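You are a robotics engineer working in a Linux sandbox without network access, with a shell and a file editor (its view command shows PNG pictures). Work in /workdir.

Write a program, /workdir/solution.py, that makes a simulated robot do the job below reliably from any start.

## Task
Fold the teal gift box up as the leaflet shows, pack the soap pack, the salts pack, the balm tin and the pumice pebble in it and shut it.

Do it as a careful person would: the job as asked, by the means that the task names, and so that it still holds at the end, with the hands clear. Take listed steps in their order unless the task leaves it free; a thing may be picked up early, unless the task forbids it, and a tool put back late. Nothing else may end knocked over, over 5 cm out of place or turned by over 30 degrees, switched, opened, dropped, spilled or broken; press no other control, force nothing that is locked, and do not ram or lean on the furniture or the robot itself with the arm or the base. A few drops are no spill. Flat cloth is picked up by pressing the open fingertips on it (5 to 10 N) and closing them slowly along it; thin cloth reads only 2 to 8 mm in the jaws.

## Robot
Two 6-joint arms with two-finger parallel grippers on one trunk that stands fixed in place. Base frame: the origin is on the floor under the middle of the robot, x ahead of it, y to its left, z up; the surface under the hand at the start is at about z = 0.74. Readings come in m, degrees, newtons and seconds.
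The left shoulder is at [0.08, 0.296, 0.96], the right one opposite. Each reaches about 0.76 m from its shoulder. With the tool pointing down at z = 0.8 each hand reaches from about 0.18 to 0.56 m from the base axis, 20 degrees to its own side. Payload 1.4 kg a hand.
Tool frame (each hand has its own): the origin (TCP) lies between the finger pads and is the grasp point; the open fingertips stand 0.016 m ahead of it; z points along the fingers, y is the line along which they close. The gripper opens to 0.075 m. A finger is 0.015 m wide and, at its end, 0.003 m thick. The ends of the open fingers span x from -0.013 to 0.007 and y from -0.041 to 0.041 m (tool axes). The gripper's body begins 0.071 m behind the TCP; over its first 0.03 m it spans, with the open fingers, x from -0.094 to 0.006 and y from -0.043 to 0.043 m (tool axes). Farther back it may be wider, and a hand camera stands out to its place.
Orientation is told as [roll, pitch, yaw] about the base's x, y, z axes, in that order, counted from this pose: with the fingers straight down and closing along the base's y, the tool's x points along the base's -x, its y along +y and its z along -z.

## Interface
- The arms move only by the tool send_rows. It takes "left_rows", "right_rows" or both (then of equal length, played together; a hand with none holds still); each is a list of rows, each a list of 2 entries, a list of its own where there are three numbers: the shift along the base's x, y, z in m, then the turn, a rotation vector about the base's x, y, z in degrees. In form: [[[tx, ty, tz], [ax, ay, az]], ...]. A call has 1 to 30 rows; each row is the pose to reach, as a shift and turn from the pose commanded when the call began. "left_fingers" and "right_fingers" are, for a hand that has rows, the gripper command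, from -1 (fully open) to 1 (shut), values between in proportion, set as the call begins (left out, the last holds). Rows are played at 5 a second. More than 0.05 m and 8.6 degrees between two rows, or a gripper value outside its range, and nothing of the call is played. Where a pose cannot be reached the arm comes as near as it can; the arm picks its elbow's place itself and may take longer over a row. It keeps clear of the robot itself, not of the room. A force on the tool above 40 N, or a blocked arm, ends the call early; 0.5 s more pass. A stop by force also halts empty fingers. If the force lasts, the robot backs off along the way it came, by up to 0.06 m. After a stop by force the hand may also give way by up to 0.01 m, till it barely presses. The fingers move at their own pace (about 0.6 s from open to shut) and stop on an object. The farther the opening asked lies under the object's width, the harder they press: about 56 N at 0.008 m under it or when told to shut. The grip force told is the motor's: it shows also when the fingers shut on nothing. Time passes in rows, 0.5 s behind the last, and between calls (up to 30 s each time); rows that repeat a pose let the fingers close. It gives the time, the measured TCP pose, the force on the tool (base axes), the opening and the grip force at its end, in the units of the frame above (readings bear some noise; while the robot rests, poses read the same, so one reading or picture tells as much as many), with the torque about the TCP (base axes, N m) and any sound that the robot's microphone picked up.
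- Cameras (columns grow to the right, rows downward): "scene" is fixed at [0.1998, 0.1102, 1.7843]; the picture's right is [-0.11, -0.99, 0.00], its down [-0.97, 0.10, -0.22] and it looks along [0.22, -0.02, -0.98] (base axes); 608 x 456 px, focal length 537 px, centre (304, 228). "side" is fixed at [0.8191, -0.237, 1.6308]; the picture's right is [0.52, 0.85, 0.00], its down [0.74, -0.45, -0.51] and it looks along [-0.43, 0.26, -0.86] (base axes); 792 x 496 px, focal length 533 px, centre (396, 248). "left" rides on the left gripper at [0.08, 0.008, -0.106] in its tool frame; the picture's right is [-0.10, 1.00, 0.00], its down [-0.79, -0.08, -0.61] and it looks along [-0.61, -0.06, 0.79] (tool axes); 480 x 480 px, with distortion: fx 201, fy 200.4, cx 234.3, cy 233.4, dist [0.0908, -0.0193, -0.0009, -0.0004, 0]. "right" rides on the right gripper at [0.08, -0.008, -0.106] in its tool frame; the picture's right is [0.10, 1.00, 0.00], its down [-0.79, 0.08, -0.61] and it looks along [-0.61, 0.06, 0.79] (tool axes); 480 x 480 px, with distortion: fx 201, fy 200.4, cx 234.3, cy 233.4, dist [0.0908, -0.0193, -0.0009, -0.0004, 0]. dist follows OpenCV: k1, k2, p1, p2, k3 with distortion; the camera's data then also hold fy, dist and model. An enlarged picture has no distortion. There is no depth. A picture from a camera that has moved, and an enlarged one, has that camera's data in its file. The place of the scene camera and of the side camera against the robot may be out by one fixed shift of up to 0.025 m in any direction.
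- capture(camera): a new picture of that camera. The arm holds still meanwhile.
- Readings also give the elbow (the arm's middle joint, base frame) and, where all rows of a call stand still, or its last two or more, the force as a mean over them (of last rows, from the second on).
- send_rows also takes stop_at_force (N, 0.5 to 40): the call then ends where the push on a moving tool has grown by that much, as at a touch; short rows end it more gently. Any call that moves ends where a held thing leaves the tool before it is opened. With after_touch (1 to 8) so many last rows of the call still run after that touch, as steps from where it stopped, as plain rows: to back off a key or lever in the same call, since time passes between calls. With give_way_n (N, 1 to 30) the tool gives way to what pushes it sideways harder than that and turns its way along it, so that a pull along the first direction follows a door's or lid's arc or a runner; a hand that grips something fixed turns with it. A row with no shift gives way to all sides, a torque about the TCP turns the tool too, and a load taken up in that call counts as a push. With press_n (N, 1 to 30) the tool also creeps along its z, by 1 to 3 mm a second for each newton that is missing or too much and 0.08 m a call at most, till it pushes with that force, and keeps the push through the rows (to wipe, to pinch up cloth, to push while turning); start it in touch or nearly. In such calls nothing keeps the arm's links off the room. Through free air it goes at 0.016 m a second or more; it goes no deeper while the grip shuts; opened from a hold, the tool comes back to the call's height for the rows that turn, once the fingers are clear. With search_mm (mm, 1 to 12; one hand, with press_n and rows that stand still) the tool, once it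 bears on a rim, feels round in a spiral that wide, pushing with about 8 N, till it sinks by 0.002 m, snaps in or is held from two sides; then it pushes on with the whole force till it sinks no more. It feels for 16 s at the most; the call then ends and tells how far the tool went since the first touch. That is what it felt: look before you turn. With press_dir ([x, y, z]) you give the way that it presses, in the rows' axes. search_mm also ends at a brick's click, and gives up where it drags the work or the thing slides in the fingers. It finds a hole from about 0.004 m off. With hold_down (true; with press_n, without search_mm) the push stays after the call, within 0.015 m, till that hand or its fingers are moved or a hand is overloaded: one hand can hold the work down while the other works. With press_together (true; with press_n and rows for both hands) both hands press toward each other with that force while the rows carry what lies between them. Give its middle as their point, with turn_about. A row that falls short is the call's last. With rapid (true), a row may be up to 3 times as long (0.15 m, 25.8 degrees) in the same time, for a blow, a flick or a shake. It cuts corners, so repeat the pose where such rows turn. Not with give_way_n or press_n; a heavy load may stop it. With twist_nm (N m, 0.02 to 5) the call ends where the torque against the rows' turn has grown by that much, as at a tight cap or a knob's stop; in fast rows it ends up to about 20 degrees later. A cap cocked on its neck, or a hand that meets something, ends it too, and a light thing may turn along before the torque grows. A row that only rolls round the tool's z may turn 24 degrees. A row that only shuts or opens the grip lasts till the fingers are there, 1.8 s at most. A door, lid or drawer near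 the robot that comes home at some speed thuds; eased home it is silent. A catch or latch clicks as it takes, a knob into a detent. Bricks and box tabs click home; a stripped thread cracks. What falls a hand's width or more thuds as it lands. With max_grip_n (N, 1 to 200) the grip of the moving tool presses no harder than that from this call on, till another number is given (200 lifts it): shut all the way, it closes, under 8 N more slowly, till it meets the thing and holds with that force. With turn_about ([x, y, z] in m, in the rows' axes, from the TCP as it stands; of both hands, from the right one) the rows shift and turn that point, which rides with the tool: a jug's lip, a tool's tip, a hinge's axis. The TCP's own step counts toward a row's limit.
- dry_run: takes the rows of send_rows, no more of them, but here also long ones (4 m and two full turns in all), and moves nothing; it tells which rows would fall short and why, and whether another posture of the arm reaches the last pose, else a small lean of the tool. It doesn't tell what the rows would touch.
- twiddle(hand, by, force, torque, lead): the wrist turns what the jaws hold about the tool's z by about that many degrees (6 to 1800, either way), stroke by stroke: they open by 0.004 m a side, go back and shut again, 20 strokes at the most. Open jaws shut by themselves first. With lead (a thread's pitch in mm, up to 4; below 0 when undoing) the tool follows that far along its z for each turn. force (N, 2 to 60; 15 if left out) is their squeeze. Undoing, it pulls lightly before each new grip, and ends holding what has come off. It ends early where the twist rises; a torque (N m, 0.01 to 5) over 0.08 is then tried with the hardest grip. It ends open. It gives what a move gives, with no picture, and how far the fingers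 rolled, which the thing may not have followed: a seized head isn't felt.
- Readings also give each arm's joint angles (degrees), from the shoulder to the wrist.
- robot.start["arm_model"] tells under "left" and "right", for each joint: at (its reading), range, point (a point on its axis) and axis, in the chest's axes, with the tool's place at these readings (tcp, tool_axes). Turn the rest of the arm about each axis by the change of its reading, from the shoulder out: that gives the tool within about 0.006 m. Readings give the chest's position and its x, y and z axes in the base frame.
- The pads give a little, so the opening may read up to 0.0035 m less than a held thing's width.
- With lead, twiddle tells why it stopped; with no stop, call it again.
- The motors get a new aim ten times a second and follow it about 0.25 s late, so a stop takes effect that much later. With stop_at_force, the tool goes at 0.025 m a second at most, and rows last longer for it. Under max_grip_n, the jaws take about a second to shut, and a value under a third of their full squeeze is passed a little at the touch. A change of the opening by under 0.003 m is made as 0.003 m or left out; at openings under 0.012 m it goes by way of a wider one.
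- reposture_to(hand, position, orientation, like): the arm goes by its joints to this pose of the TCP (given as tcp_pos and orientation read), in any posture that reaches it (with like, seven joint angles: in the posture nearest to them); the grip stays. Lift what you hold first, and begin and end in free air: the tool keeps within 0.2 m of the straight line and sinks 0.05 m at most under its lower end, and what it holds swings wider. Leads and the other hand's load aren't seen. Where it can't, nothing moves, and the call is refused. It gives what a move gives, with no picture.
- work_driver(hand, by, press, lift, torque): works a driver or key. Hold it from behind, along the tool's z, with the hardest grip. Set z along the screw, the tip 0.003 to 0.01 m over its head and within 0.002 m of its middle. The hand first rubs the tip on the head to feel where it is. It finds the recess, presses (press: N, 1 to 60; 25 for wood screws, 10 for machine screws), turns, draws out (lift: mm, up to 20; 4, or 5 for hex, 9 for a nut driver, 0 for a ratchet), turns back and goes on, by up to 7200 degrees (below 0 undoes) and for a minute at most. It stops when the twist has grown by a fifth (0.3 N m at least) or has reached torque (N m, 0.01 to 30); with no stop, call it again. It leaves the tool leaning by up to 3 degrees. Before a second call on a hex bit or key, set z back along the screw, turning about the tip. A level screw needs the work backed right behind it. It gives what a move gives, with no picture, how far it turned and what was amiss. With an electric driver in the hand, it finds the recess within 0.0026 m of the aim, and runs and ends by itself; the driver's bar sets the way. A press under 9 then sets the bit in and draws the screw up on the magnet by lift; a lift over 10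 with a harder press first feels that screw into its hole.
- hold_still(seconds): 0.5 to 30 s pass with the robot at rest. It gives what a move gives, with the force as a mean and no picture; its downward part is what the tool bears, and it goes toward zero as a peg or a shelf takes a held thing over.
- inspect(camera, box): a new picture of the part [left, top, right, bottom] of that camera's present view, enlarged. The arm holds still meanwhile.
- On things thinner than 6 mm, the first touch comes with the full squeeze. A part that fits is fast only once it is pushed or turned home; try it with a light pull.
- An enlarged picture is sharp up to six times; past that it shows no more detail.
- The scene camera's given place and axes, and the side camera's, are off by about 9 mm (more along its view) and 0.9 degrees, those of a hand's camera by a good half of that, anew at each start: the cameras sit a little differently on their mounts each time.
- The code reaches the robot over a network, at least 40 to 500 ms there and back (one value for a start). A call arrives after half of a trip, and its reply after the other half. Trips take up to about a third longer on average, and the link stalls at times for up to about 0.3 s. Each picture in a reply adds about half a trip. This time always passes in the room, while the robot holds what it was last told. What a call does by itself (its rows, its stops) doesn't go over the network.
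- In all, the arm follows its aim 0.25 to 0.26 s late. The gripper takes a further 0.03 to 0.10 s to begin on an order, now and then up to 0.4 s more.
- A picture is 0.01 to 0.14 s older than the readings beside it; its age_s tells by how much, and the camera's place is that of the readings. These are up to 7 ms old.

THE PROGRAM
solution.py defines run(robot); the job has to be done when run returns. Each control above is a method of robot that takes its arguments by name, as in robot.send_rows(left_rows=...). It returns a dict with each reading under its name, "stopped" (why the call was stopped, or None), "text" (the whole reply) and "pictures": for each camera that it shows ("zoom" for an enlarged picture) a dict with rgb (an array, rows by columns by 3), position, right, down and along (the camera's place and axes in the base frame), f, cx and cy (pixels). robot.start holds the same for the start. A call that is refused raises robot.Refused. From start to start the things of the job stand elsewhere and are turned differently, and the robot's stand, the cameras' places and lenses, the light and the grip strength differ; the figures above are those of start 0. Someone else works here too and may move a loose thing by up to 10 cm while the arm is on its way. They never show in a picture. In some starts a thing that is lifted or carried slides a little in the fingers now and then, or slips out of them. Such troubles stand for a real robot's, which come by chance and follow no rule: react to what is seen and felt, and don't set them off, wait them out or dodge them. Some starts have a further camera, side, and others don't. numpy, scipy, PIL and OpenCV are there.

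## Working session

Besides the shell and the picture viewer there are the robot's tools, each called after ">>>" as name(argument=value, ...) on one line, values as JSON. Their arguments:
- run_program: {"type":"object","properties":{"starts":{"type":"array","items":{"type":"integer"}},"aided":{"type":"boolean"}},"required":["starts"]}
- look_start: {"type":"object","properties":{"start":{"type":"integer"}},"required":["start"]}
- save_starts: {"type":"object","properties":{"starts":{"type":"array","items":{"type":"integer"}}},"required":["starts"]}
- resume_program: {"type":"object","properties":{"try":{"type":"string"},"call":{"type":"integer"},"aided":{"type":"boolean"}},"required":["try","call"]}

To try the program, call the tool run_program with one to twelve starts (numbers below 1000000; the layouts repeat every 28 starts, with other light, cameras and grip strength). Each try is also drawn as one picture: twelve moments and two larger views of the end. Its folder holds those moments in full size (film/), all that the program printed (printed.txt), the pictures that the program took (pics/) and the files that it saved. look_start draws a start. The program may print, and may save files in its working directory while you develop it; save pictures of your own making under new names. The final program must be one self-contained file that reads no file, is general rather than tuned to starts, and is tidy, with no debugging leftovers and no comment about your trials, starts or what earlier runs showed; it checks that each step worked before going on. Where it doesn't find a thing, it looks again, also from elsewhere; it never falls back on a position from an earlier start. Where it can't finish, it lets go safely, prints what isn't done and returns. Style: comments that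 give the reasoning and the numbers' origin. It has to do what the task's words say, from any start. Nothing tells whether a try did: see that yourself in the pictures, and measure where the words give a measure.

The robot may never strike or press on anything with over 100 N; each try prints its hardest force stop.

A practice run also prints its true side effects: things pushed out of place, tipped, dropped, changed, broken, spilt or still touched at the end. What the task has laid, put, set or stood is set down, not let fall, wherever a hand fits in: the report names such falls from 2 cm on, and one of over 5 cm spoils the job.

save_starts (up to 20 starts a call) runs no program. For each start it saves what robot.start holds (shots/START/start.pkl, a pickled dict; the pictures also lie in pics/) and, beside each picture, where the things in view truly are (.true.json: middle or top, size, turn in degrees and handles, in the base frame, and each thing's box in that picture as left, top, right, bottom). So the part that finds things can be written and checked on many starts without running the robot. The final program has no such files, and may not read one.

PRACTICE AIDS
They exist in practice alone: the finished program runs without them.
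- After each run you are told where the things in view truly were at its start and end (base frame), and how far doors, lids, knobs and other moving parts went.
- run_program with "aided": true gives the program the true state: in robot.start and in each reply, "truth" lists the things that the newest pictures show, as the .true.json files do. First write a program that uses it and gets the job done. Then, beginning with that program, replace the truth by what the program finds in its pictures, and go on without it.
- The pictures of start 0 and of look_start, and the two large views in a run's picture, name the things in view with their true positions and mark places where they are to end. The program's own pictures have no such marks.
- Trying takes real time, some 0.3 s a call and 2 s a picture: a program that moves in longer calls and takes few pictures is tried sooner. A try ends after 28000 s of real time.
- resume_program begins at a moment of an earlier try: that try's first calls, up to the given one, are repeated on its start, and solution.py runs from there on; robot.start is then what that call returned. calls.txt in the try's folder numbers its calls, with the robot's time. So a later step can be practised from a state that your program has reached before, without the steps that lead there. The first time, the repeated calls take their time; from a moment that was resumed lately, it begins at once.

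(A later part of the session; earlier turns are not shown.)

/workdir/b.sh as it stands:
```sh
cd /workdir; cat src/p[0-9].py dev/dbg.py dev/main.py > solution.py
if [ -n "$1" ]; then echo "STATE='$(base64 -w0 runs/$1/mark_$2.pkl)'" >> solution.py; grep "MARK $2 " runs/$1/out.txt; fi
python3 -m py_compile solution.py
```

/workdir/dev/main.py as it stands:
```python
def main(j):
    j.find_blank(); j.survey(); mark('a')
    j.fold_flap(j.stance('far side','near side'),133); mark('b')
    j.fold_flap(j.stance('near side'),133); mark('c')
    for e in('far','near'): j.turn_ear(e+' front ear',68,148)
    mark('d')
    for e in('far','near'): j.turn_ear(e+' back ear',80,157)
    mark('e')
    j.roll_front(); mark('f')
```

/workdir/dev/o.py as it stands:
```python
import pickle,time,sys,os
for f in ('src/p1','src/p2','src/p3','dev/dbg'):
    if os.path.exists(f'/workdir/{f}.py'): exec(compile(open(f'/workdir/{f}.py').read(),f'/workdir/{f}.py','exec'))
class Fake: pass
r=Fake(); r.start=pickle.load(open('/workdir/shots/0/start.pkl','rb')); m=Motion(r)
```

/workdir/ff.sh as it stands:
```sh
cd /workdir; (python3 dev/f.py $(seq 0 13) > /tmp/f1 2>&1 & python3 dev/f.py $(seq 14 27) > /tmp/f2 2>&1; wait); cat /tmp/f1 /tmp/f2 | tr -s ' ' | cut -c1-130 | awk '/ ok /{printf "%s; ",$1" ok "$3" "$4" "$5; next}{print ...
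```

```bash
cd /workdir && cat src/p2.py
```

```text
# --------------------------------------------------------------------------------------------- the blank

class Panel:
    """A stiff piece of the blank: its outline when flat, and the crease by which it hangs on its parent."""

    def __init__(self, parent, crease, out, outline):
        self.parent = parent
        self.crease, self.out = vec(*crease, CARD / 2), vec(*out, 0)
        self.axis = cross(self.out, EZ)  # folding up turns about this
        corners = np.array([vec(*corner, CARD / 2) for corner in outline])
        if cross(corners, np.roll(corners, -1, 0))[:, 2].sum() < 0:
            corners = corners[::-1]
        sides = np.roll(corners, -1, 0) - corners
        self.corners, self.normals = corners, unit(cross(sides, EZ))
        self.length = ((corners - self.crease) @ self.out).max()
        # Points every 7 mm along the outline, with the way out of the panel at each.
        counts = (norm(sides) / 7).astype(int) + 1
        self.ring = np.vstack([a + d * (np.arange(n)[:, None] / n) for a, d, n in zip(corners, sides, counts)])
        self.edge = (self.ring + np.roll(self.ring, -1, 0)) / 2
        self.edge_out = np.repeat(self.normals, counts, 0)

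    def covers(self, points, margin=0.0):
        return (points @ self.normals.T - (self.corners * self.normals).sum(1)).max(-1) < margin


def make_panels():
    """The blank's pattern, measured in enlarged pictures. Parents come before their children."""
    def strip(y0, x0, y1, x1):
        return [(-x0, y0), (x0, y0), (x1, y1), (-x1, y1)]

    panels = {"floor": Panel(None, (0, 0), (0, 1), strip(-91.5, 101.5, 91.5, 101.5))}
    for name, parent, y0, x0, y1, x1 in (("front wall", "floor", 91.5, 103.5, 139.5, 103.5),
                                         ("wall top", "front wall", 139.5, 99, 146.5, 99),
                                         ("inner wall", "wall top", 146.5, 99, 191, 96),
                                         ("back wall", "floor", -91.5, 102, -139.5, 102),
                                         ("lid", "back wall", -139.5, 97, -312.6, 97),
                                         ("lid flap", "lid", -312.6, 91.3, -352.4, 79.6)):
        panels[name] = Panel(parent, (0, y0), (0, np.sign(y0)), strip(y0, x0, y1, x1))
    for end, s in (("far", 1), ("near", -1)):
        for name, parent, crease, out, outline in (
                ("side", "floor", (101.5, 0), (s, 0), [(101.5, -88.2), (149.5, -88.2), (149.5, 88.2), (101.5, 88.2)]),
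                ("front ear", end + " side", (126, 88.2), (0, 1),
                 [(105, 88.2), (148, 88.2), (148, 128), (137.5, 146.8), (105, 146.8)]),
                ("back ear", end + " side", (126, -88.2), (0, -1),
                 [(105, -88.2), (148, -88.2), (148, -124), (137.5, -142.7), (105, -142.7)]),
                ("wing", "lid", (97, -240), (s, 0),
                 [(97, -145.5), (108, -149), (124, -167), (136.3, -190), (136.3, -291), (97, -305.5)])):
            panels[f"{end} {name}"] = Panel(parent, (s * crease[0], crease[1]), out, [(s * x, y) for x, y in outline])
    for name, panel in panels.items():
        # Only cut edges show well: leave out the creases, and the stretches where the tabs stand out.
        keep = np.ones(len(panel.edge), bool)
        for other_name, other in panels.items():
            if other.parent == name or panel.parent == other_name:
                keep &= ~other.covers(panel.edge + panel.edge_out)
        keep &= (panel.edge[:, 1] < 190) | (np.abs(np.abs(panel.edge[:, 0]) - 56) > 19)
        panel.edge, panel.edge_out = panel.edge[keep], panel.edge_out[keep]
    return panels


PANELS = make_panels()
CREASES = list(PANELS)[1:]


def lineage(name):
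    """The creases that move a panel."""
    return [] if name == "floor" else [name] + lineage(PANELS[name].parent)


class Box:
    """The box's place (x, y, yaw) and crease angles, as a view on a vector of numbers."""

    SIZE = 3 + len(CREASES)

    def __init__(self, numbers):
        self.numbers = numbers

    def __getitem__(self, crease):
        return self.numbers[3 + CREASES.index(crease)]

    def __setitem__(self, crease, angle):
        self.numbers[3 + CREASES.index(crease)] = angle

    @property
    def origin(self):
        return vec(*self.numbers[:2], TABLE)

    @property
    def axes(self):
        return turn(EZ * self.numbers[2])

    def to_base(self, points):
        return points @ self.axes.T + self.origin

    def from_base(self, points):
        return (points - self.origin) @ self.axes

    def pose(self, p, axes, force=np.zeros(3), at=None, torque=np.zeros(3), pace=0.7):
        """A waypoint given in the box frame; the force acts at the point `at`, else between the fingertips."""
        torque = torque if at is None else torque + cross(at - p, force) / 1000
        return Pose(self.to_base(p), self.axes @ axes, np.r_[self.axes @ force, self.axes @ torque], pace)

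    def copy(self, shape=(), place=None):
        """This box with some creases at other angles, or at another place."""
        box = Box(np.r_[self.numbers[:3] if place is None else place, self.numbers[3:]])
        for name in shape:
            box[name] = shape[name]
        return box

    def on(self, name, p, axes):
        """A pose that rides on a panel, given in the flat pattern."""
        fold, shift = self.frames()[name]
        return Pose(fold @ p + shift, fold @ axes)

    def frames(self):
        """For each panel, the turn and shift that take its flat pattern into the base frame."""
        frames = {"floor": (self.axes, self.origin)}
        for name in CREASES:
            panel = PANELS[name]
            axes, shift = frames[panel.parent]
            fold = turn(panel.axis * self[name])
            frames[name] = axes @ fold, shift + axes @ (panel.crease - fold @ panel.crease)
        return frames

    def outlines(self, names=PANELS):
        frames = self.frames()
        return np.vstack([PANELS[name].ring[::2] @ frames[name][0].T + frames[name][1] for name in names])

    def balls(self, names=PANELS):
        """The outlines of some panels where they stand above the table."""
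        points = self.outlines(names)
        points = np.vstack([points[points[:, 2] > TABLE + 8], [0, 0, 0]])  # never empty
        return np.column_stack([points, np.full(len(points), CARD)])

    def edges(self, eye, names=PANELS):
        """Points where a face that is seen from the eye ends in a cut edge: places, directions, ways out, panels."""
        frames = self.frames()
        parts = []
        for name in names:
            panel, (axes, shift) = PANELS[name], frames[name]
            points, out = panel.edge @ axes.T + shift, panel.edge_out @ axes.T
            points = points + np.sign((eye - points) @ axes[:, 2:]) * axes[:, 2] * CARD / 2
            parts.append((points, cross(out, axes[:, 2]), out, np.full(len(points), name, object)))
        points, along, out, owner = map(np.concatenate, zip(*parts))
        seen = np.ones(len(points), bool)
        for name, (axes, shift) in frames.items():
            a, b = (points - shift) @ axes, (eye - shift) @ axes
            part = (CARD / 2 - a[:, 2]) / (b[2] - a[:, 2] + 1e-9)
            hidden = (part > 0) & (part < 1) & PANELS[name].covers(a + (b - a) * part[:, None], 1.0)
            seen &= ~hidden | (owner == name)
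        return points[seen], along[seen], out[seen], owner[seen]


# ------------------------------------------------------------------------------------------------- sight

def sample(image, pixels):
    flat = pixels.reshape(-1, pixels.shape[-2], 2).astype(np.float32)
    values = cv2.remap(image, flat, None, cv2.INTER_LINEAR, borderMode=cv2.BORDER_REPLICATE)
    return values.reshape(pixels.shape[:-1] + image.shape[2:])


class View:
    """A picture with its camera's lens and pose."""

    def __init__(self, camera, picture):
        self.camera = camera
        self.rgb = picture["rgb"].astype(np.float32)
        self.focal = vec(picture["f"], picture.get("fy") or picture["f"])
        self.centre = vec(picture["cx"], picture["cy"]) - 0.5
        self.dist = np.zeros(5) if picture.get("dist") is None else picture["dist"]
        self.eye = self.told_eye = vec(*picture["position"]) * 1000
        self.axes = self.told_axes = turn(turn_of(np.column_stack([picture[k] for k in ("right", "down", "along")])))
        red, green, blue = np.moveaxis(self.rgb, -1, 0)
        self.teal = cv2.GaussianBlur((green + blue) / 2 - red, (0, 0), 0.7)
        # Whatever the shade: +1 on the card, -1 on the wooden table, about 0 on black, grey and white.
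        self.vote = np.clip(self.teal / (self.rgb.mean(-1) + 25) * 4, -1, 1)
        self.free = np.ones(self.teal.shape, np.uint8)  # pixels that no arm hides

    def project(self, points):
        local = (points - self.eye) @ self.axes
        xy = local[..., :2] / np.maximum(local[..., 2:], 1.0)
        x, y = xy[..., :1], xy[..., 1:]
        k1, k2, p1, p2 = self.dist[:4]
        r2 = np.minimum(x * x + y * y, 3.5)  # the lens model holds only a little beyond the picture's corners
        skew = np.clip(2 * (p1 * y + p2 * x), -0.1, 0.1)
        return (xy * (1 + k1 * r2 + k2 * r2 * r2 + skew) + r2 * vec(p2, p1)) * self.focal + self.centre

    def hide(self, balls):
        """Mark what lies behind some balls, with a margin for the roughness of that model."""
        self.free[:] = 1
        rays = unit(balls[:, :3] - self.eye)
        u = unit(cross(rays, self.axes[:, 1]))
        angles = np.arange(0, 360, 30)[:, None, None]
        rings = balls[:, :3] + (balls[:, 3:] * 1.2 + 3) * (u * cos(angles) + cross(rays, u) * sin(angles))
        ahead = ((rings - self.eye) @ self.axes[:, 2]).min(0) > 5
        for ring in np.moveaxis(self.project(rings[:, ahead]), 1, 0):
            cv2.fillConvexPoly(self.free, ring.astype(np.int32), 0)

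    def shows(self, pixels):
        inside = ((pixels > 5) & (pixels < vec(*self.free.shape[::-1]) - 6)).all(-1)
        return inside & (sample(self.free, pixels) > 0)

    def silhouette(self, box):
        mask = np.zeros(self.free.shape, np.uint8)
        for name, (axes, shift) in box.frames().items():
            pixels = self.project(PANELS[name].ring @ axes.T + shift)
            cv2.fillPoly(mask, [np.clip(pixels * 8, -1e5, 1e5).astype(np.int32)], 1, shift=3)
        return mask

    def edges(self, box, names=PANELS):
        """The cut edges in this picture: points, panels, pixels and the unit step across the edge."""
        points, along, out, owner = box.edges(self.eye, names)
        pixels = self.project(points)
        across = unit((self.project(points + along) - pixels)[:, ::-1] * [1, -1])
        across *= np.sign(((self.project(points + out) - pixels) * across).sum(1))[:, None]
        shown = self.shows(pixels) if len(points) else np.zeros(0, bool)
        return points[shown], owner[shown], pixels[shown], across[shown]

    def drops(self, pixels, across, reach, wide=False):
        """How far along each step the teal ends, and how clearly (0 to 1). Wide: it must not begin again."""
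        steps = np.arange(-reach - 4, reach + 4.1, 0.5)
        line = pixels[:, None] + across[:, None] * steps[:, None]
        teal, vote = sample(self.teal, line), sample(self.vote, line)
        fall = teal[:, 5:-9] - teal[:, 9:-5]
        before, here, after = fall[:, :-2], fall[:, 1:-1], fall[:, 2:]
        good = (here >= before) & (here > after) & (vote[:, 3:-13] > 0.6) & self.shows(line)[:, 8:-8]
        if wide:
            good &= vote[:, 16:] < 0.4
        clear = np.where(good, here / np.maximum(teal[:, 3:-13], 25), 0)
        rows = np.arange(len(pixels))
        best = rows, (np.minimum(clear, 0.6) * (1 - 0.5 * np.abs(steps[8:-8]) / reach)).argmax(1)
        peak = 0.25 * (before - after)[best] / np.minimum((before - 2 * here + after)[best], -1e-6)
        return steps[8:-8][best[1]] + np.clip(peak, -0.5, 0.5), np.clip(clear[best] / 0.5, 0, 1)


class Sight:
    """Keeps one estimate of the box, of the arms' joint offsets and of the cameras' errors (a Kalman filter).

    The blank lies on a table of known height and its pattern is known, so each picture of it also calibrates
    the camera that took it, and with a hand camera the place of the fingertips against the card.
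    """

    # After the box's numbers: for each camera its arm's six joint offsets, if it has one, its shift and its turn.
    PARTS = {"left": slice(17, 29), "right": slice(29, 41), "scene": slice(41, 47)}
    APEX = vec(5.0, 39.8, 0.0)  # the fingertip's corner that stands out in the hand camera's picture

    def __init__(self, robot, arms):
        self.robot, self.arms = robot, {arm.name: arm for arm in arms}
        self.state = np.zeros(47)
        self.box = Box(self.state[:Box.SIZE])
        for arm in arms:
            arm.offset, arm.shift, _ = np.split(self.state[self.PARTS[arm.name]], [6, 9])
        hand = [1.0, 1.5, 1.5, 2.5, 2.5, 2.5, 4, 4, 4, 0.4, 0.4, 0.4]
        self.postures = {arm.name: arm.joints for arm in arms}  # at each arm's last picture
        self.cov = np.diag(vec(50, 50, 20, *[0.1] * len(CREASES), *hand, *hand, 12, 12, 15, 0.6, 0.6, 0.6) ** 2)
        self.mounts = {}
        for arm in arms:
            view, pose = View(arm.name, robot.start["pictures"][arm.name]), arm.pose
            self.mounts[arm.name] = (view.eye - pose.p) @ pose.R, pose.R.T @ view.axes
        self.scene = View("scene", robot.start["pictures"]["scene"])

    def take(self, camera, around=None):
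        """A new picture; of the scene camera, enlarged to the given points if there are any."""
        if around is None:
            view = View(camera, self.robot.capture(camera=camera)["pictures"][camera])
        else:
            self.place(self.scene)
            pixels, size = self.scene.project(around), self.scene.free.shape[::-1]
            corners = np.r_[np.clip(pixels.min(0) - 20, 0, vec(*size) - 40), np.clip(pixels.max(0) + 20, 40, size)]
            view = View(camera, self.robot.inspect(camera=camera, box=corners.astype(int).tolist())["pictures"]["zoom"])
        self.place(view)
        view.hide(np.vstack([arm.present_balls() for arm in self.arms.values()]))
        return view

    def place(self, view):
        """Put a view's camera where the estimate has it. Gives the (axis, point) of each number that turns it."""
        error = self.state[self.PARTS[view.camera]]
        shifts = [(axis, None) for axis in np.eye(3)]
        if view.camera == "scene":
            view.eye, view.axes = view.told_eye + error[:3], turn(error[3:]) @ view.told_axes
            return shifts + [(axis, view.eye) for axis in np.eye(3)]
        arm, (eye, axes) = self.arms[view.camera], self.mounts[view.camera]
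        pose, joint_axes, joint_points = arm.chain(arm.joints + arm.offset)
        tool = pose.R @ turn(error[9:])
        view.eye, view.axes = pose.p + tool @ eye, tool @ axes
        return list(zip(joint_axes, joint_points)) + shifts + [(axis, pose.p) for axis in pose.R.T]

    def find_mount(self, view):
        """Find a hand camera's place on its hand from the two open fingertips, dark against table or card."""
        view.eye, view.axes = told, axes = self.mounts[view.camera]
        green = cv2.GaussianBlur(view.rgb[..., 1], (0, 0), 0.8)
        apexes = np.array([self.APEX, self.APEX * [1, -1, 1]])
        pixels = view.project(apexes)
        down = unit((pixels[0] - pixels[1])[::-1] * [-1, 1])
        # The tip's outline in pixels from its apex, outward and downward, traced in the pictures.
        outline = np.array([(-5.0, 12), (-4.5, 8.5), (-3.7, 5), (-2.5, 1.8), (-1, 0.2), (1, 0.2), (2.7, 2), (4.7, 5),
                            (7, 8.5), (9.5, 12)])
        normals = unit(np.gradient(outline, axis=0)[:, ::-1] * [1, -1])
        shifts = np.stack(np.meshgrid(*[np.arange(-28, 28.1, 0.33)] * 2), -1).reshape(-1, 1, 2)
        found = []
        for pixel, opposite in (pixels, pixels[::-1]):
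            frame = np.array([unit(pixel - opposite), down])
            outside, inside = (sample(green, pixel + shifts + (outline + side * normals) @ frame) for side in (1, -1))
            contrast = np.sqrt(np.maximum(outside - inside, 0)).mean(1) ** 2
            if contrast.max() < 20:
                return False
            found.append(pixel + shifts[contrast.argmax(), 0])

        def miss(eye):
            view.eye = eye
            return np.r_[(view.project(apexes) - found).ravel(), (eye - told) * 0.02]

        fit = least_squares(miss, told)
        if np.abs(fit.fun[:4]).max() > 2.5:
            return False
        self.mounts[view.camera] = fit.x, axes
        return True

    def loosen(self, shift, creases=(), by=0.0):
        """Allow for the box having slid by about so many mm, and for some creases having turned."""
        spread = np.zeros(len(self.state))
        spread[:3] = shift, shift, shift / 3
        for name in creases:
            spread[3 + CREASES.index(name)] = by
        self.cov += np.diag(spread ** 2)

    def slopes(self, view, points, owner, pixels, across):
        """How many pixels each edge point moves across its edge for one unit of each number of the estimate."""
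        pull = np.stack([((view.project(points + step) - pixels) * across).sum(1) for step in np.eye(3)], 1)

        def slope(axis, point):
            return pull @ axis if point is None else np.radians((pull * cross(axis, points - point)).sum(1))

        slopes = np.zeros((len(points), len(self.state)))
        slopes[:, :3] = np.column_stack([slope(EX, None), slope(EY, None), slope(EZ, self.box.origin)])
        frames = self.box.frames()
        for i, name in enumerate(CREASES):
            panel, (axes, shift) = PANELS[name], frames[name]
            carried = np.isin(owner, [other for other in PANELS if name in lineage(other)])
            slopes[:, 3 + i] = carried * slope(axes @ panel.axis, axes @ panel.crease + shift)
        slopes[:, self.PARTS[view.camera]] = -np.column_stack([slope(*screw) for screw in self.place(view)])
        return slopes, norm(pull)

    def measure(self, view, reach, names):
        """For the model's edge points in a picture: miss in pixels, clearness, slopes and pixels per mm."""
        self.place(view)
        points, owner, pixels, across = view.edges(self.box, names)
        wide = reach > 6  # from far off, only the outer silhouette can be told from its neighbours
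        if wide and len(points):
            outer = sample(view.silhouette(self.box), pixels + 6 * across) == 0
            points, owner, pixels, across = points[outer], owner[outer], pixels[outer], across[outer]
        if len(points) < 8:
            return np.zeros(0), np.zeros(0), np.zeros((0, len(self.state))), np.zeros(0)
        return *view.drops(pixels, across, reach, wide), *self.slopes(view, points, owner, pixels, across)

    def fit(self, views, prior, reaches, names=PANELS):
        """Draw the model's edges onto the pictures'. Gives the new covariance and the part of them that match."""
        known = np.linalg.inv(self.cov)
        for reach in reaches:
            miss, clear, slopes, scale = map(np.concatenate, zip(*[self.measure(view, reach, names) for view in views]))
            # Neighbouring points err alike, so each counts as no better than 1 pixel and 1 mm.
            weight = (clear > 0.3) * clear / (1 + scale ** 2 + (reach / 6) ** 2)
            step = np.zeros(len(self.state))
            for tolerance in (reach, reach / 2, reach / 4, reach / 4):
                trust = weight / (1 + ((miss - slopes @ step) / tolerance) ** 2) ** 2
                cov = np.linalg.inv(known + slopes.T @ (slopes * trust[:, None]))
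                step = cov @ (slopes.T @ (trust * miss) + known @ (prior - self.state))
            self.state += step
        for view in views:
            self.place(view)
        return cov, ((clear > 0.3) & (np.abs(miss - slopes @ step) < 1 + scale)).sum() / (len(miss) + 10)

    def agreement(self, view, box, names):
        """How well some panels lie on the picture's cut edges, and the whole silhouette on its teal."""
        points, _, pixels, across = view.edges(box, names)
        score = 0.0
        if len(points):
            miss, clear = view.drops(pixels, across, 3)
            score = (clear * (1 - (miss / 4) ** 2) - 0.35).sum()
        pixels_per_mm = view.focal[0] / norm(view.eye - box.to_base(PANELS[names[0]].crease))
        mask = view.silhouette(box) & view.free
        return score + cv2.mean(view.vote - 0.3, mask)[0] * cv2.countNonZero(mask) / (80 * pixels_per_mm ** 2)

    def update(self, views, slid=0.3, moved=()):
        """Take in pictures of one moment. `moved` holds, for each part that was worked on, the shapes to try.

        False, and nothing changed, if the model doesn't fit.
        """
        saved = self.state.copy(), self.cov.copy()
        worked = [name for shapes in moved for name in shapes[0]]
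        self.loosen(slid, [name for name in CREASES if abs(self.box[name]) > 4], 2)  # folded creases creep
        self.loosen(0, worked, 8)
        for view in views:
            if view.camera in self.arms:  # an arm's errors change with its posture
                joints, errors = self.arms[view.camera].joints, np.arange(9) + self.PARTS[view.camera].start
                change = 0.2 + min(np.abs(joints - self.postures[view.camera]).max() / 40, 1)
                self.cov[errors, errors] += change * vec(*[0.25] * 6, 1.5, 1.5, 1.5) ** 2
                self.postures[view.camera] = joints
        prior = self.state.copy()
        still = [name for name in PANELS if not set(lineage(name)) & set(worked)]
        self.fit(views, prior, (40, 28, 18, 10, 5), still)
        for shapes in moved:
            names = [name for name in PANELS if set(lineage(name)) & set(shapes[0])]

            def score(shape):
                for name, angle in shape.items():
                    self.box[name] = Box(prior)[name] = angle
                return sum(self.agreement(view, self.box, names) for view in views)

            score(max(shapes, key=score))
        self.cov, matched = self.fit(views, prior, (5, 4, 3))
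        self.matched = matched  #D
        if matched < 0.45:
            self.state[:], self.cov = saved
            for view in views:
                self.place(view)
        return matched >= 0.45

    def search(self, view, yaws):
        """Find the box anywhere in a whole scene picture, by sliding its silhouette over the teal."""
        votes = cv2.copyMakeBorder((view.vote - 0.3) * view.free, *[100] * 4, cv2.BORDER_CONSTANT)
        for trials in (yaws, np.arange(-6, 7, 2)):
            results = []
            for yaw in self.state[2] + trials:
                box = Box(np.r_[self.state[:2], yaw, self.state[3:Box.SIZE]])
                mask = view.silhouette(box)
                u, v, width, height = cv2.boundingRect(mask)
                match = cv2.matchTemplate(votes, mask[v:v + height, u:u + width].astype(np.float32), cv2.TM_CCORR)
                _, score, _, corner = cv2.minMaxLoc(match)
                results.append((score, yaw, *(view.project(box.origin) + corner - (u + 100, v + 100))))
            _, yaw, *pixel = max(results)
            place = least_squares(lambda xy: view.project(vec(*xy, TABLE)) - pixel, self.state[:2]).x
            self.state[:3] = *place, (yaw + 180) % 360 - 180

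    def table_edge(self, view):
        """The x of the table's near edge, which runs along y: where wood begins. None if it doesn't show."""
        xs, ys = np.arange(150.0, 380), np.arange(-450.0, 450, 4)
        pixels = view.project(np.stack(np.broadcast_arrays(xs, ys[:, None], TABLE), -1))
        bare = view.shows(pixels) & (sample(cv2.dilate(view.silhouette(self.box), np.ones((9, 9))), pixels) == 0)
        wood = -sample(view.teal, pixels)
        bare = bare[:, 6:] & bare[:, :-6]
        rise = ((wood[:, 6:] - wood[:, :-6]) * bare).sum(0) / (bare.sum(0) + 10)
        return xs[3 + rise.argmax()] if rise.max() > 6 else None



# The things to pack: length and width as they lie.
THINGS = {"soap pack": (75, 50), "pumice pebble": (74, 44), "salts pack": (70, 46), "balm tin": (52, 52)}
THING_HEIGHT = 22.0
Sighting = namedtuple("Sighting", "misfit place yaw")


def find_things(view, middle, reach, step, boxed=False):
    """The things that show within (x, y) reach of a point: patches of their size that are neither wood nor card.

    The picture is first redrawn on a grid with this step, at the height of the things' tops.
    """
    def distance(mask):
        return cv2.distanceTransform(mask.astype(np.uint8), cv2.DIST_L2, 5) * step

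    level = TABLE + CARD * boxed
    xs, ys = (np.arange(c - r, c + r, step) for c, r in zip(middle, reach))
    pixels = view.project(np.stack(np.broadcast_arrays(xs, ys[:, None], level + THING_HEIGHT - 2), -1))
    shown, vote = view.shows(pixels), sample(view.vote, pixels)
    rgb = cv2.GaussianBlur(sample(view.rgb, pixels), (0, 0), 1.5 / step)
    # Colours are taken against those of the wood nearby, which cancels the camera's cast.
    usual = np.median(view.rgb[view.vote <= max(-0.35, np.percentile(view.vote, 3))], 0)
    wood = np.where((shown & (vote < -0.3))[..., None], rgb, usual)
    wood = cv2.medianBlur(wood.astype(np.uint8), int(130 / step) | 1) + 10.0
    red, green, blue = np.moveaxis(np.log((rgb + 10) / wood), -1, 0)
    strength = np.clip(np.log(wood[..., 0] / wood[..., 2]), 0.2, 0.4)
    red, blue = (red - green) / strength, (blue - green) / strength
    card = distance(distance(vote > 0.8) < 3) < 6
    strange = (blue + np.abs(red) > 0.36) & ~card | ~shown  # shadows are less blue than wood, and don't count
    core = 15.0  # patches are thinned by this much, which parts those that touch
    count, labels = cv2.connectedComponents((distance(strange) > core).astype(np.uint8))
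    found = {}
    for label in range(1, count):
        away = distance(labels != label) - core
        patch, around = (away < 4) & strange, (away > 8) & (away < 18)
        points = np.argwhere(patch)[:, ::-1] * step + (xs[0], ys[0])
        axes = np.linalg.eigh(np.cov(points.T))[1][:, ::-1]
        size = np.ptp(points @ axes, axis=0) + step
        if size[0] < 64:  # glare can take the tin's red away, so it is told by its size
            name = "balm tin"
        elif ((red + blue > 0.65) & (blue > red))[patch].mean() > 0.2:
            name = "salts pack"
        else:  # the soap is evenly lighter than the wood, the pebble speckled
            name = "soap pack" if np.percentile(green[patch], 35) > 0.02 else "pumice pebble"
        excess = size - THINGS[name]  # a thing's sides add to its patch
        clear = shown[patch].mean() > 0.97 and (card if boxed else ~strange & (vote < -0.2))[around].mean() > 0.45
        sighting = Sighting(np.abs(excess - 3).max(), vec(*points.mean(0), level), atan2(axes[1, 0], axes[0, 0]))
        if clear and -11 < excess.min() and excess.max() < 26 and sighting.misfit <= found.get(name, sighting).misfit:
            found[name] = sighting
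    return found
```

```bash
cd /workdir && cat dev/dbg.py dev/f.py; ls runs | tail -8
```

```text
np.set_printoptions(precision=1,suppress=True,linewidth=200)
def truebox(r):
    T={t['name']:t for t in r.get('truth') or []}; b=T.get('teal gift box')
    an={k[14:].replace('left','far').replace('right','near').replace('lid wing','wing'):t['now'] for k,t in T.items() if 'now' in t}
    return (vec(b['centre'][0]*1000,b['centre'][1]*1000,b['yaw']%360-180) if b else None),an
def overlay(v,box):
    im=v.rgb.astype('u1').copy(); im[v.free==0]=im[v.free==0]*[1,.8,.8]+[0,0,30]
    for p in v.edges(box)[2]: cv2.circle(im,tuple(p.round().astype(int).tolist()),1,(255,0,0),-1)
    return im[...,::-1]
import builtins,pickle,base64,traceback,os
G={'out':None,'n':0,'last':None,'an':{},'tb':None,'T':{}}
def log(*a):
    if G['out'] is None: G['out']=open('out.txt','w')
    builtins.print(*a,file=G['out'],flush=True)
AB={n:''.join(w[0] for w in n.split()) for n in CREASES}; AB['far wing']='fW'; AB['near wing']='nW'
def angs(box=None):
    box=box or G['job'].box
    return ' '.join('%s%s/%.0f'%(AB[n],'%.0f'%G['an'][n] if n in G['an'] else '?',box[n]) for n in CREASES if (abs(G['an'].get(n,0))>2 or abs(box[n])>3) and G.setdefault('pr',{}).get(n)!=(k:=(round(G['an'].get(n,0)/3),round(box[n]/3))) and not G['pr'].update({n:k}))
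def note(s,on=True):
    if on and G['last']: log(G['n'],s,angs())
def tip(f,tag):
    a=f.arm; P=a.pose; b=f.box; y=P.R[:,1]@b.axes; y*=np.sign(y@f.out); I=b.from_base(P.p)-y*a.width/2-f.crease-[0,0,1.5]
    note('%s w%.0f g%.0f t%.0f I(%.0f %.0f)%s'%(tag,a.width,G['last'][a.name+'_gripper_force'],np.degrees(np.arcsin(y[2])),I@f.out,I[2],' B%s'%berr() if tag=='free' else ''))
def where(a,tag):
    b=G['job'].box; note('%s %s p%s e%s w%.1f g%.0f F%s B%s'%(tag,a.name[0],b.from_base(a.pose.p).round().astype(int),((a.pose.p-a.goal.p)@b.axes).round().astype(int),a.width,G['last'][a.name+'_gripper_force'],(vec(*G['last'][a.name+'_contact_force'])@b.axes).round().astype(int),None if G['tb'] is None else (G['tb']-b.numbers[:3]).round().astype(int)))
def keep(vs,job): cv2.imwrite('v%03d.jpg'%G['n'],np.hstack([cv2.resize(o:=overlay(v,job.box),(o.shape[1]*480//o.shape[0],480),interpolation=cv2.INTER_AREA) for v in vs]))
def berr(): return None if G['tb'] is None else (G['tb']-G['job'].box.numbers[:3]).round().astype(int)
def seen(f): note('things '+' '.join('%s%s'%(n[:2],(np.r_[t.place[:2]-vec(*G['T'][n]['centre'][:2])*1000,(t.yaw-G['T'][n]['yaw']+90)%180-90] if n in G['T'] else np.r_[t.place[:2],t.yaw]).round().astype(int)) for n,t in f.items()))
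def snap(p=(0,0,25),size=400,cam=None):
    cams=G['cams']; cam=cam or ('side' if 'side' in cams else 'scene'); c=cams[cam]; d=G['job'].box.to_base(vec(*p))/1000-c['position']; z=d@c['along']
    u=d@c['right']/z*c['f']+c['cx']; v=d@c['down']/z*c['f']+c['cy']; k=size/2000/z*c['f']
    try: cv2.imwrite('s%03d.jpg'%G['n'],G['spy'].inspect(camera=cam,box=[int(b) for b in (max(0,u-k),max(0,v-k*.7),min(2*c['cx'],u+k),min(2*c['cy'],v+k*.7))])['pictures']['zoom']['rgb'][...,::-1])
    except Exception as e: log('snap',e)
class Spy:
    def __init__(s,r): s._r=r; s.start=r.start; s.Refused=r.Refused
    def __getattr__(s,k):
        if k.startswith('_'): raise AttributeError(k)
        def g(**kw):
            G['n']+=1; r=getattr(s._r,k)(**kw)
            if r.get('truth'):
                tb,an=truebox(r); G['an']=an; G['tb']=tb; G['T'].update({t['name']:t for t in r['truth']})
            if k=='send_rows':
                G['last']=r
                for l in r['text'].split('\n'):
                    if not l.startswith(('left_','right_','chest','clock','truth','stops so')) and 'joints allow' not in l: log('  >>',G['n'],l.replace('(the readings are from after the stop)','').replace('; the commanded pose is now the measured one','').replace('approached as far as the arm can','').replace('the force on the tool passed its limit at','').replace('stopped in ','').replace(' hand)',')').replace('the held thing left the tool','lost').replace('the arm would meet','').replace('the arm was ','')[:110])
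            return r
        return g
def mark(name):
    j=G['job']; S=j.sight
    d=dict(n=G['n'],cams=G['cams'],state=S.state,cov=S.cov,mounts=S.mounts,arms=[{k:v for k,v in a.__dict__.items() if k not in('offset','shift')} for a in j.arms],job={k:v for k,v in j.__dict__.items() if k not in('motion','left','right','arms','sight','box')},last={k:v for k,v in G['last'].items() if k not in('truth','text','pictures')})
    d['job']['things']={n:tuple(t) for n,t in j.things.items()}
    pickle.dump(d,open(f'mark_{name}.pkl','wb')); log('MARK',name,G['n'],'T%.0f'%G['last']['clock'])
def restore(d,spy):
    spy.start=dict(d['last'],pictures={k:dict(c,rgb=np.zeros(c['shape'],'u1')) for k,c in d['cams'].items()}); j=G['job']=Job(spy); S=j.sight
    S.state[:]=d['state']; S.cov=d['cov']; S.mounts=d['mounts']; j.__dict__.update(d['job']); G.update(n=d['n'],cams=d['cams'],last=d['last'])
    j.things={n:Sighting(*t) for n,t in j.things.items()}
    for a,x in zip(j.arms,d['arms']): a.__dict__.update(x)
    return j
def run(robot):
    spy=G['spy']=Spy(robot)
    if 'STATE' in globals(): j=restore(pickle.loads(base64.b64decode(STATE)),spy)
    else:
        j=G['job']=Job(spy); G['last']=robot.start; G['cams']={n:dict({k:v for k,v in c.items() if k!='rgb'},shape=c['rgb'].shape) for n,c in robot.start['pictures'].items()}
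    try: main(j)
    except Exception: log(traceback.format_exc()[-500:])
# offline kinematic run: python3 dev/f.py START...   (no physics, no pictures)
exec(open('/workdir/dev/o.py').read()); exec(open('/workdir/dev/main.py').read())
import json
def log(*a): print(*a)
V='-v' in sys.argv
def note(s,on=True):
    if on and (V or s.startswith('route')): print('  ',s)
tip=where=snap=mark=keep=seen=lambda *a,**k:None
def play(self,tracks,width=None,squeeze=200,wait=0):
    for a,t in tracks.items():
        sl=min(a.slack(q) for q,_ in t); cl=min(a.clearance(q+a.wound(q,l),a.width,self.other(a).present_balls()) for q,l in t[::2])
        if sl<-1 or cl<-3: print('   !!',[f.name+':%d'%f.lineno for f in traceback.extract_stack() if f.name not in('go','move','play','main','<module>')],'slack %.0f clear %.0f'%(sl,cl))
        a.joints=a.aim=a.command=t[-1][0]; a.load=t[-1][1]
        if width is not None: a.width=max(width,G.get('w',2.5))
    G['t']+=(len(t)+wait)/5+.8; return True
Motion.play=play
def look(self,arm,slid=0,moved=()):
    who=traceback.extract_stack()[-2].name
    for sh in moved:
        for n in sh[0]:
            k=.6 if n=='inner wall' else 1
            self.box[n]=FAKE.get(who,lambda n,a,k:sh[len(sh)//2][n])(n,self.box[n],k)
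    return True
FAKE={'stroke':lambda n,a,k:30,'let_go':lambda n,a,k:70*k,'turn_ear':lambda n,a,k:.63*(G['top']-16) if 'ear' in n else 69}
Job.look=look
for s in [int(a) for a in sys.argv[1:] if a.isdigit()]:
    r.start=pickle.load(open(f'shots/{s}/start.pkl','rb')); j=G['job']=Job(r); T={}; G['t']=0
    for cam in('scene','side','left','right'):
        for k in (s,s+28):
            if os.path.exists(f:=f'shots/{k}/pics/000_{cam}.true.json'): T.update({t['name']:t for t in json.load(open(f))['things']})
    def fb():
        j.park(*j.arms); j.box.numbers[:3]=truebox({'truth':T.values()})[0]; j.edge={0:202,1:213,5:257,6:270,7:255,13:205,14:267,15:319,22:258,25:309}.get(s,j.box.numbers[0]-185-s%4*15)
    def sv(): j.things={n:Sighting(0,vec(*T[n]['centre'][:2],.74)*1000,T[n]['yaw']) for n in THINGS if n in T}
    j.find_blank=fb; j.survey=sv
    try: main(j); print(s,'ok',j.edge,j.box.numbers[:3],'T%.0f'%G['t'])
    except GiveUp as e: print(s,'GIVEUP',e,j.edge,j.box.numbers[:3])
039_start0
039_start15
039_start25
039_start5
040_start0
040_start15
040_start25
040_start5
```

```bash
cd /workdir && sed -i "s/ear',68,148/ear',148/; s/ear',80,157/ear',157/" dev/main.py && export OPENBLAS_NUM_THREADS=1 && time ./ff.sh; ./b.sh
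```

```text
 !! ['turn_ear:401'] slack 7 clear -54
 !! ['turn_ear:402'] slack 31 clear -54
 !! ['turn_ear:403'] slack 24 clear -69
 !! ['turn_ear:404', 'release:359'] slack -0 clear -68
 route right 1
 !! ['turn_ear:393', 'hold:353', 'park:120', 'travel:113'] slack 0 clear -53
 !! ['turn_ear:399'] slack 5 clear -13
 !! ['turn_ear:401'] slack 29 clear -13
 !! ['roll_front:427'] slack -23 clear -14
 !! ['roll_front:429'] slack -12 clear -13
14 ok 267 [387. -5.;  !! ['roll_front:427'] slack 0 clear -14
 !! ['roll_front:429'] slack 5 clear -13
15 ok 319 [439. 107.;  !! ['turn_ear:399'] slack 17 clear -8
 !! ['turn_ear:401'] slack 17 clear -8
 !! ['roll_front:427'] slack 11 clear -13
 !! ['roll_front:429'] slack 15 clear -12
16 ok 242.0 [420. 140.;  !! ['turn_ear:399'] slack 5 clear -4
 !! ['turn_ear:403'] slack -2 clear 26
 !! ['roll_front:427'] slack 12 clear -13
 !! ['roll_front:429'] slack 16 clear -12
17 ok 270.0 [400. 130.;  !! ['turn_ear:399'] slack 5 clear -4
 !! ['turn_ear:403'] slack -2 clear 26
 !! ['roll_front:427'] slack 12 clear -13
 !! ['roll_front:429'] slack 16 clear -12
18 ok 267.0 [400. 130.;  !! ['turn_ear:399'] slack 14 clear -17
 !! ['turn_ear:401'] slack 14 clear -17
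 !! ['roll_front:427'] slack -10 clear -21
 !! ['roll_front:429'] slack -3 clear -20
19 ok 240.0 [420. 56.;  !! ['turn_ear:403'] slack -2 clear 89
 !! ['roll_front:427'] slack -21 clear -14
 !! ['roll_front:429'] slack -13 clear -13
20 ok 299.0 [419. 9.;  !! ['roll_front:427'] slack 3 clear -23
 !! ['roll_front:429'] slack 8 clear -22
21 ok 287.0 [407. 90.;  !! ['roll_front:427'] slack 8 clear -5
 !! ['roll_front:429'] slack 12 clear -4
22 ok 258 [378. 90.;  !! ['turn_ear:399'] slack 13 clear -7
 !! ['turn_ear:401'] slack 13 clear -7
 !! ['roll_front:427'] slack 6 clear -13
 !! ['roll_front:429'] slack 10 clear -13
23 ok 255.0 [440. 130.;  !! ['turn_ear:399'] slack 20 clear -8
 !! ['turn_ear:401'] slack 20 clear -8
 !! ['roll_front:427'] slack 8 clear -13
 !! ['roll_front:429'] slack 12 clear -13
24 ok 309.0 [429. 130.;  !! ['roll_front:427'] slack -20 clear -15
 !! ['roll_front:429'] slack -15 clear -13
25 ok 309 [440. 22.;  !! ['roll_front:427'] slack -3 clear -8
 !! ['roll_front:429'] slack 2 clear -8
26 ok 266.0 [386. 47.;  !! ['roll_front:427'] slack 2 clear -23
 !! ['roll_front:429'] slack 7 clear -22
27 ok 151.0 [400. 80.; 
real	1m39.302s
user	3m13.134s
sys	0m0.256s
```

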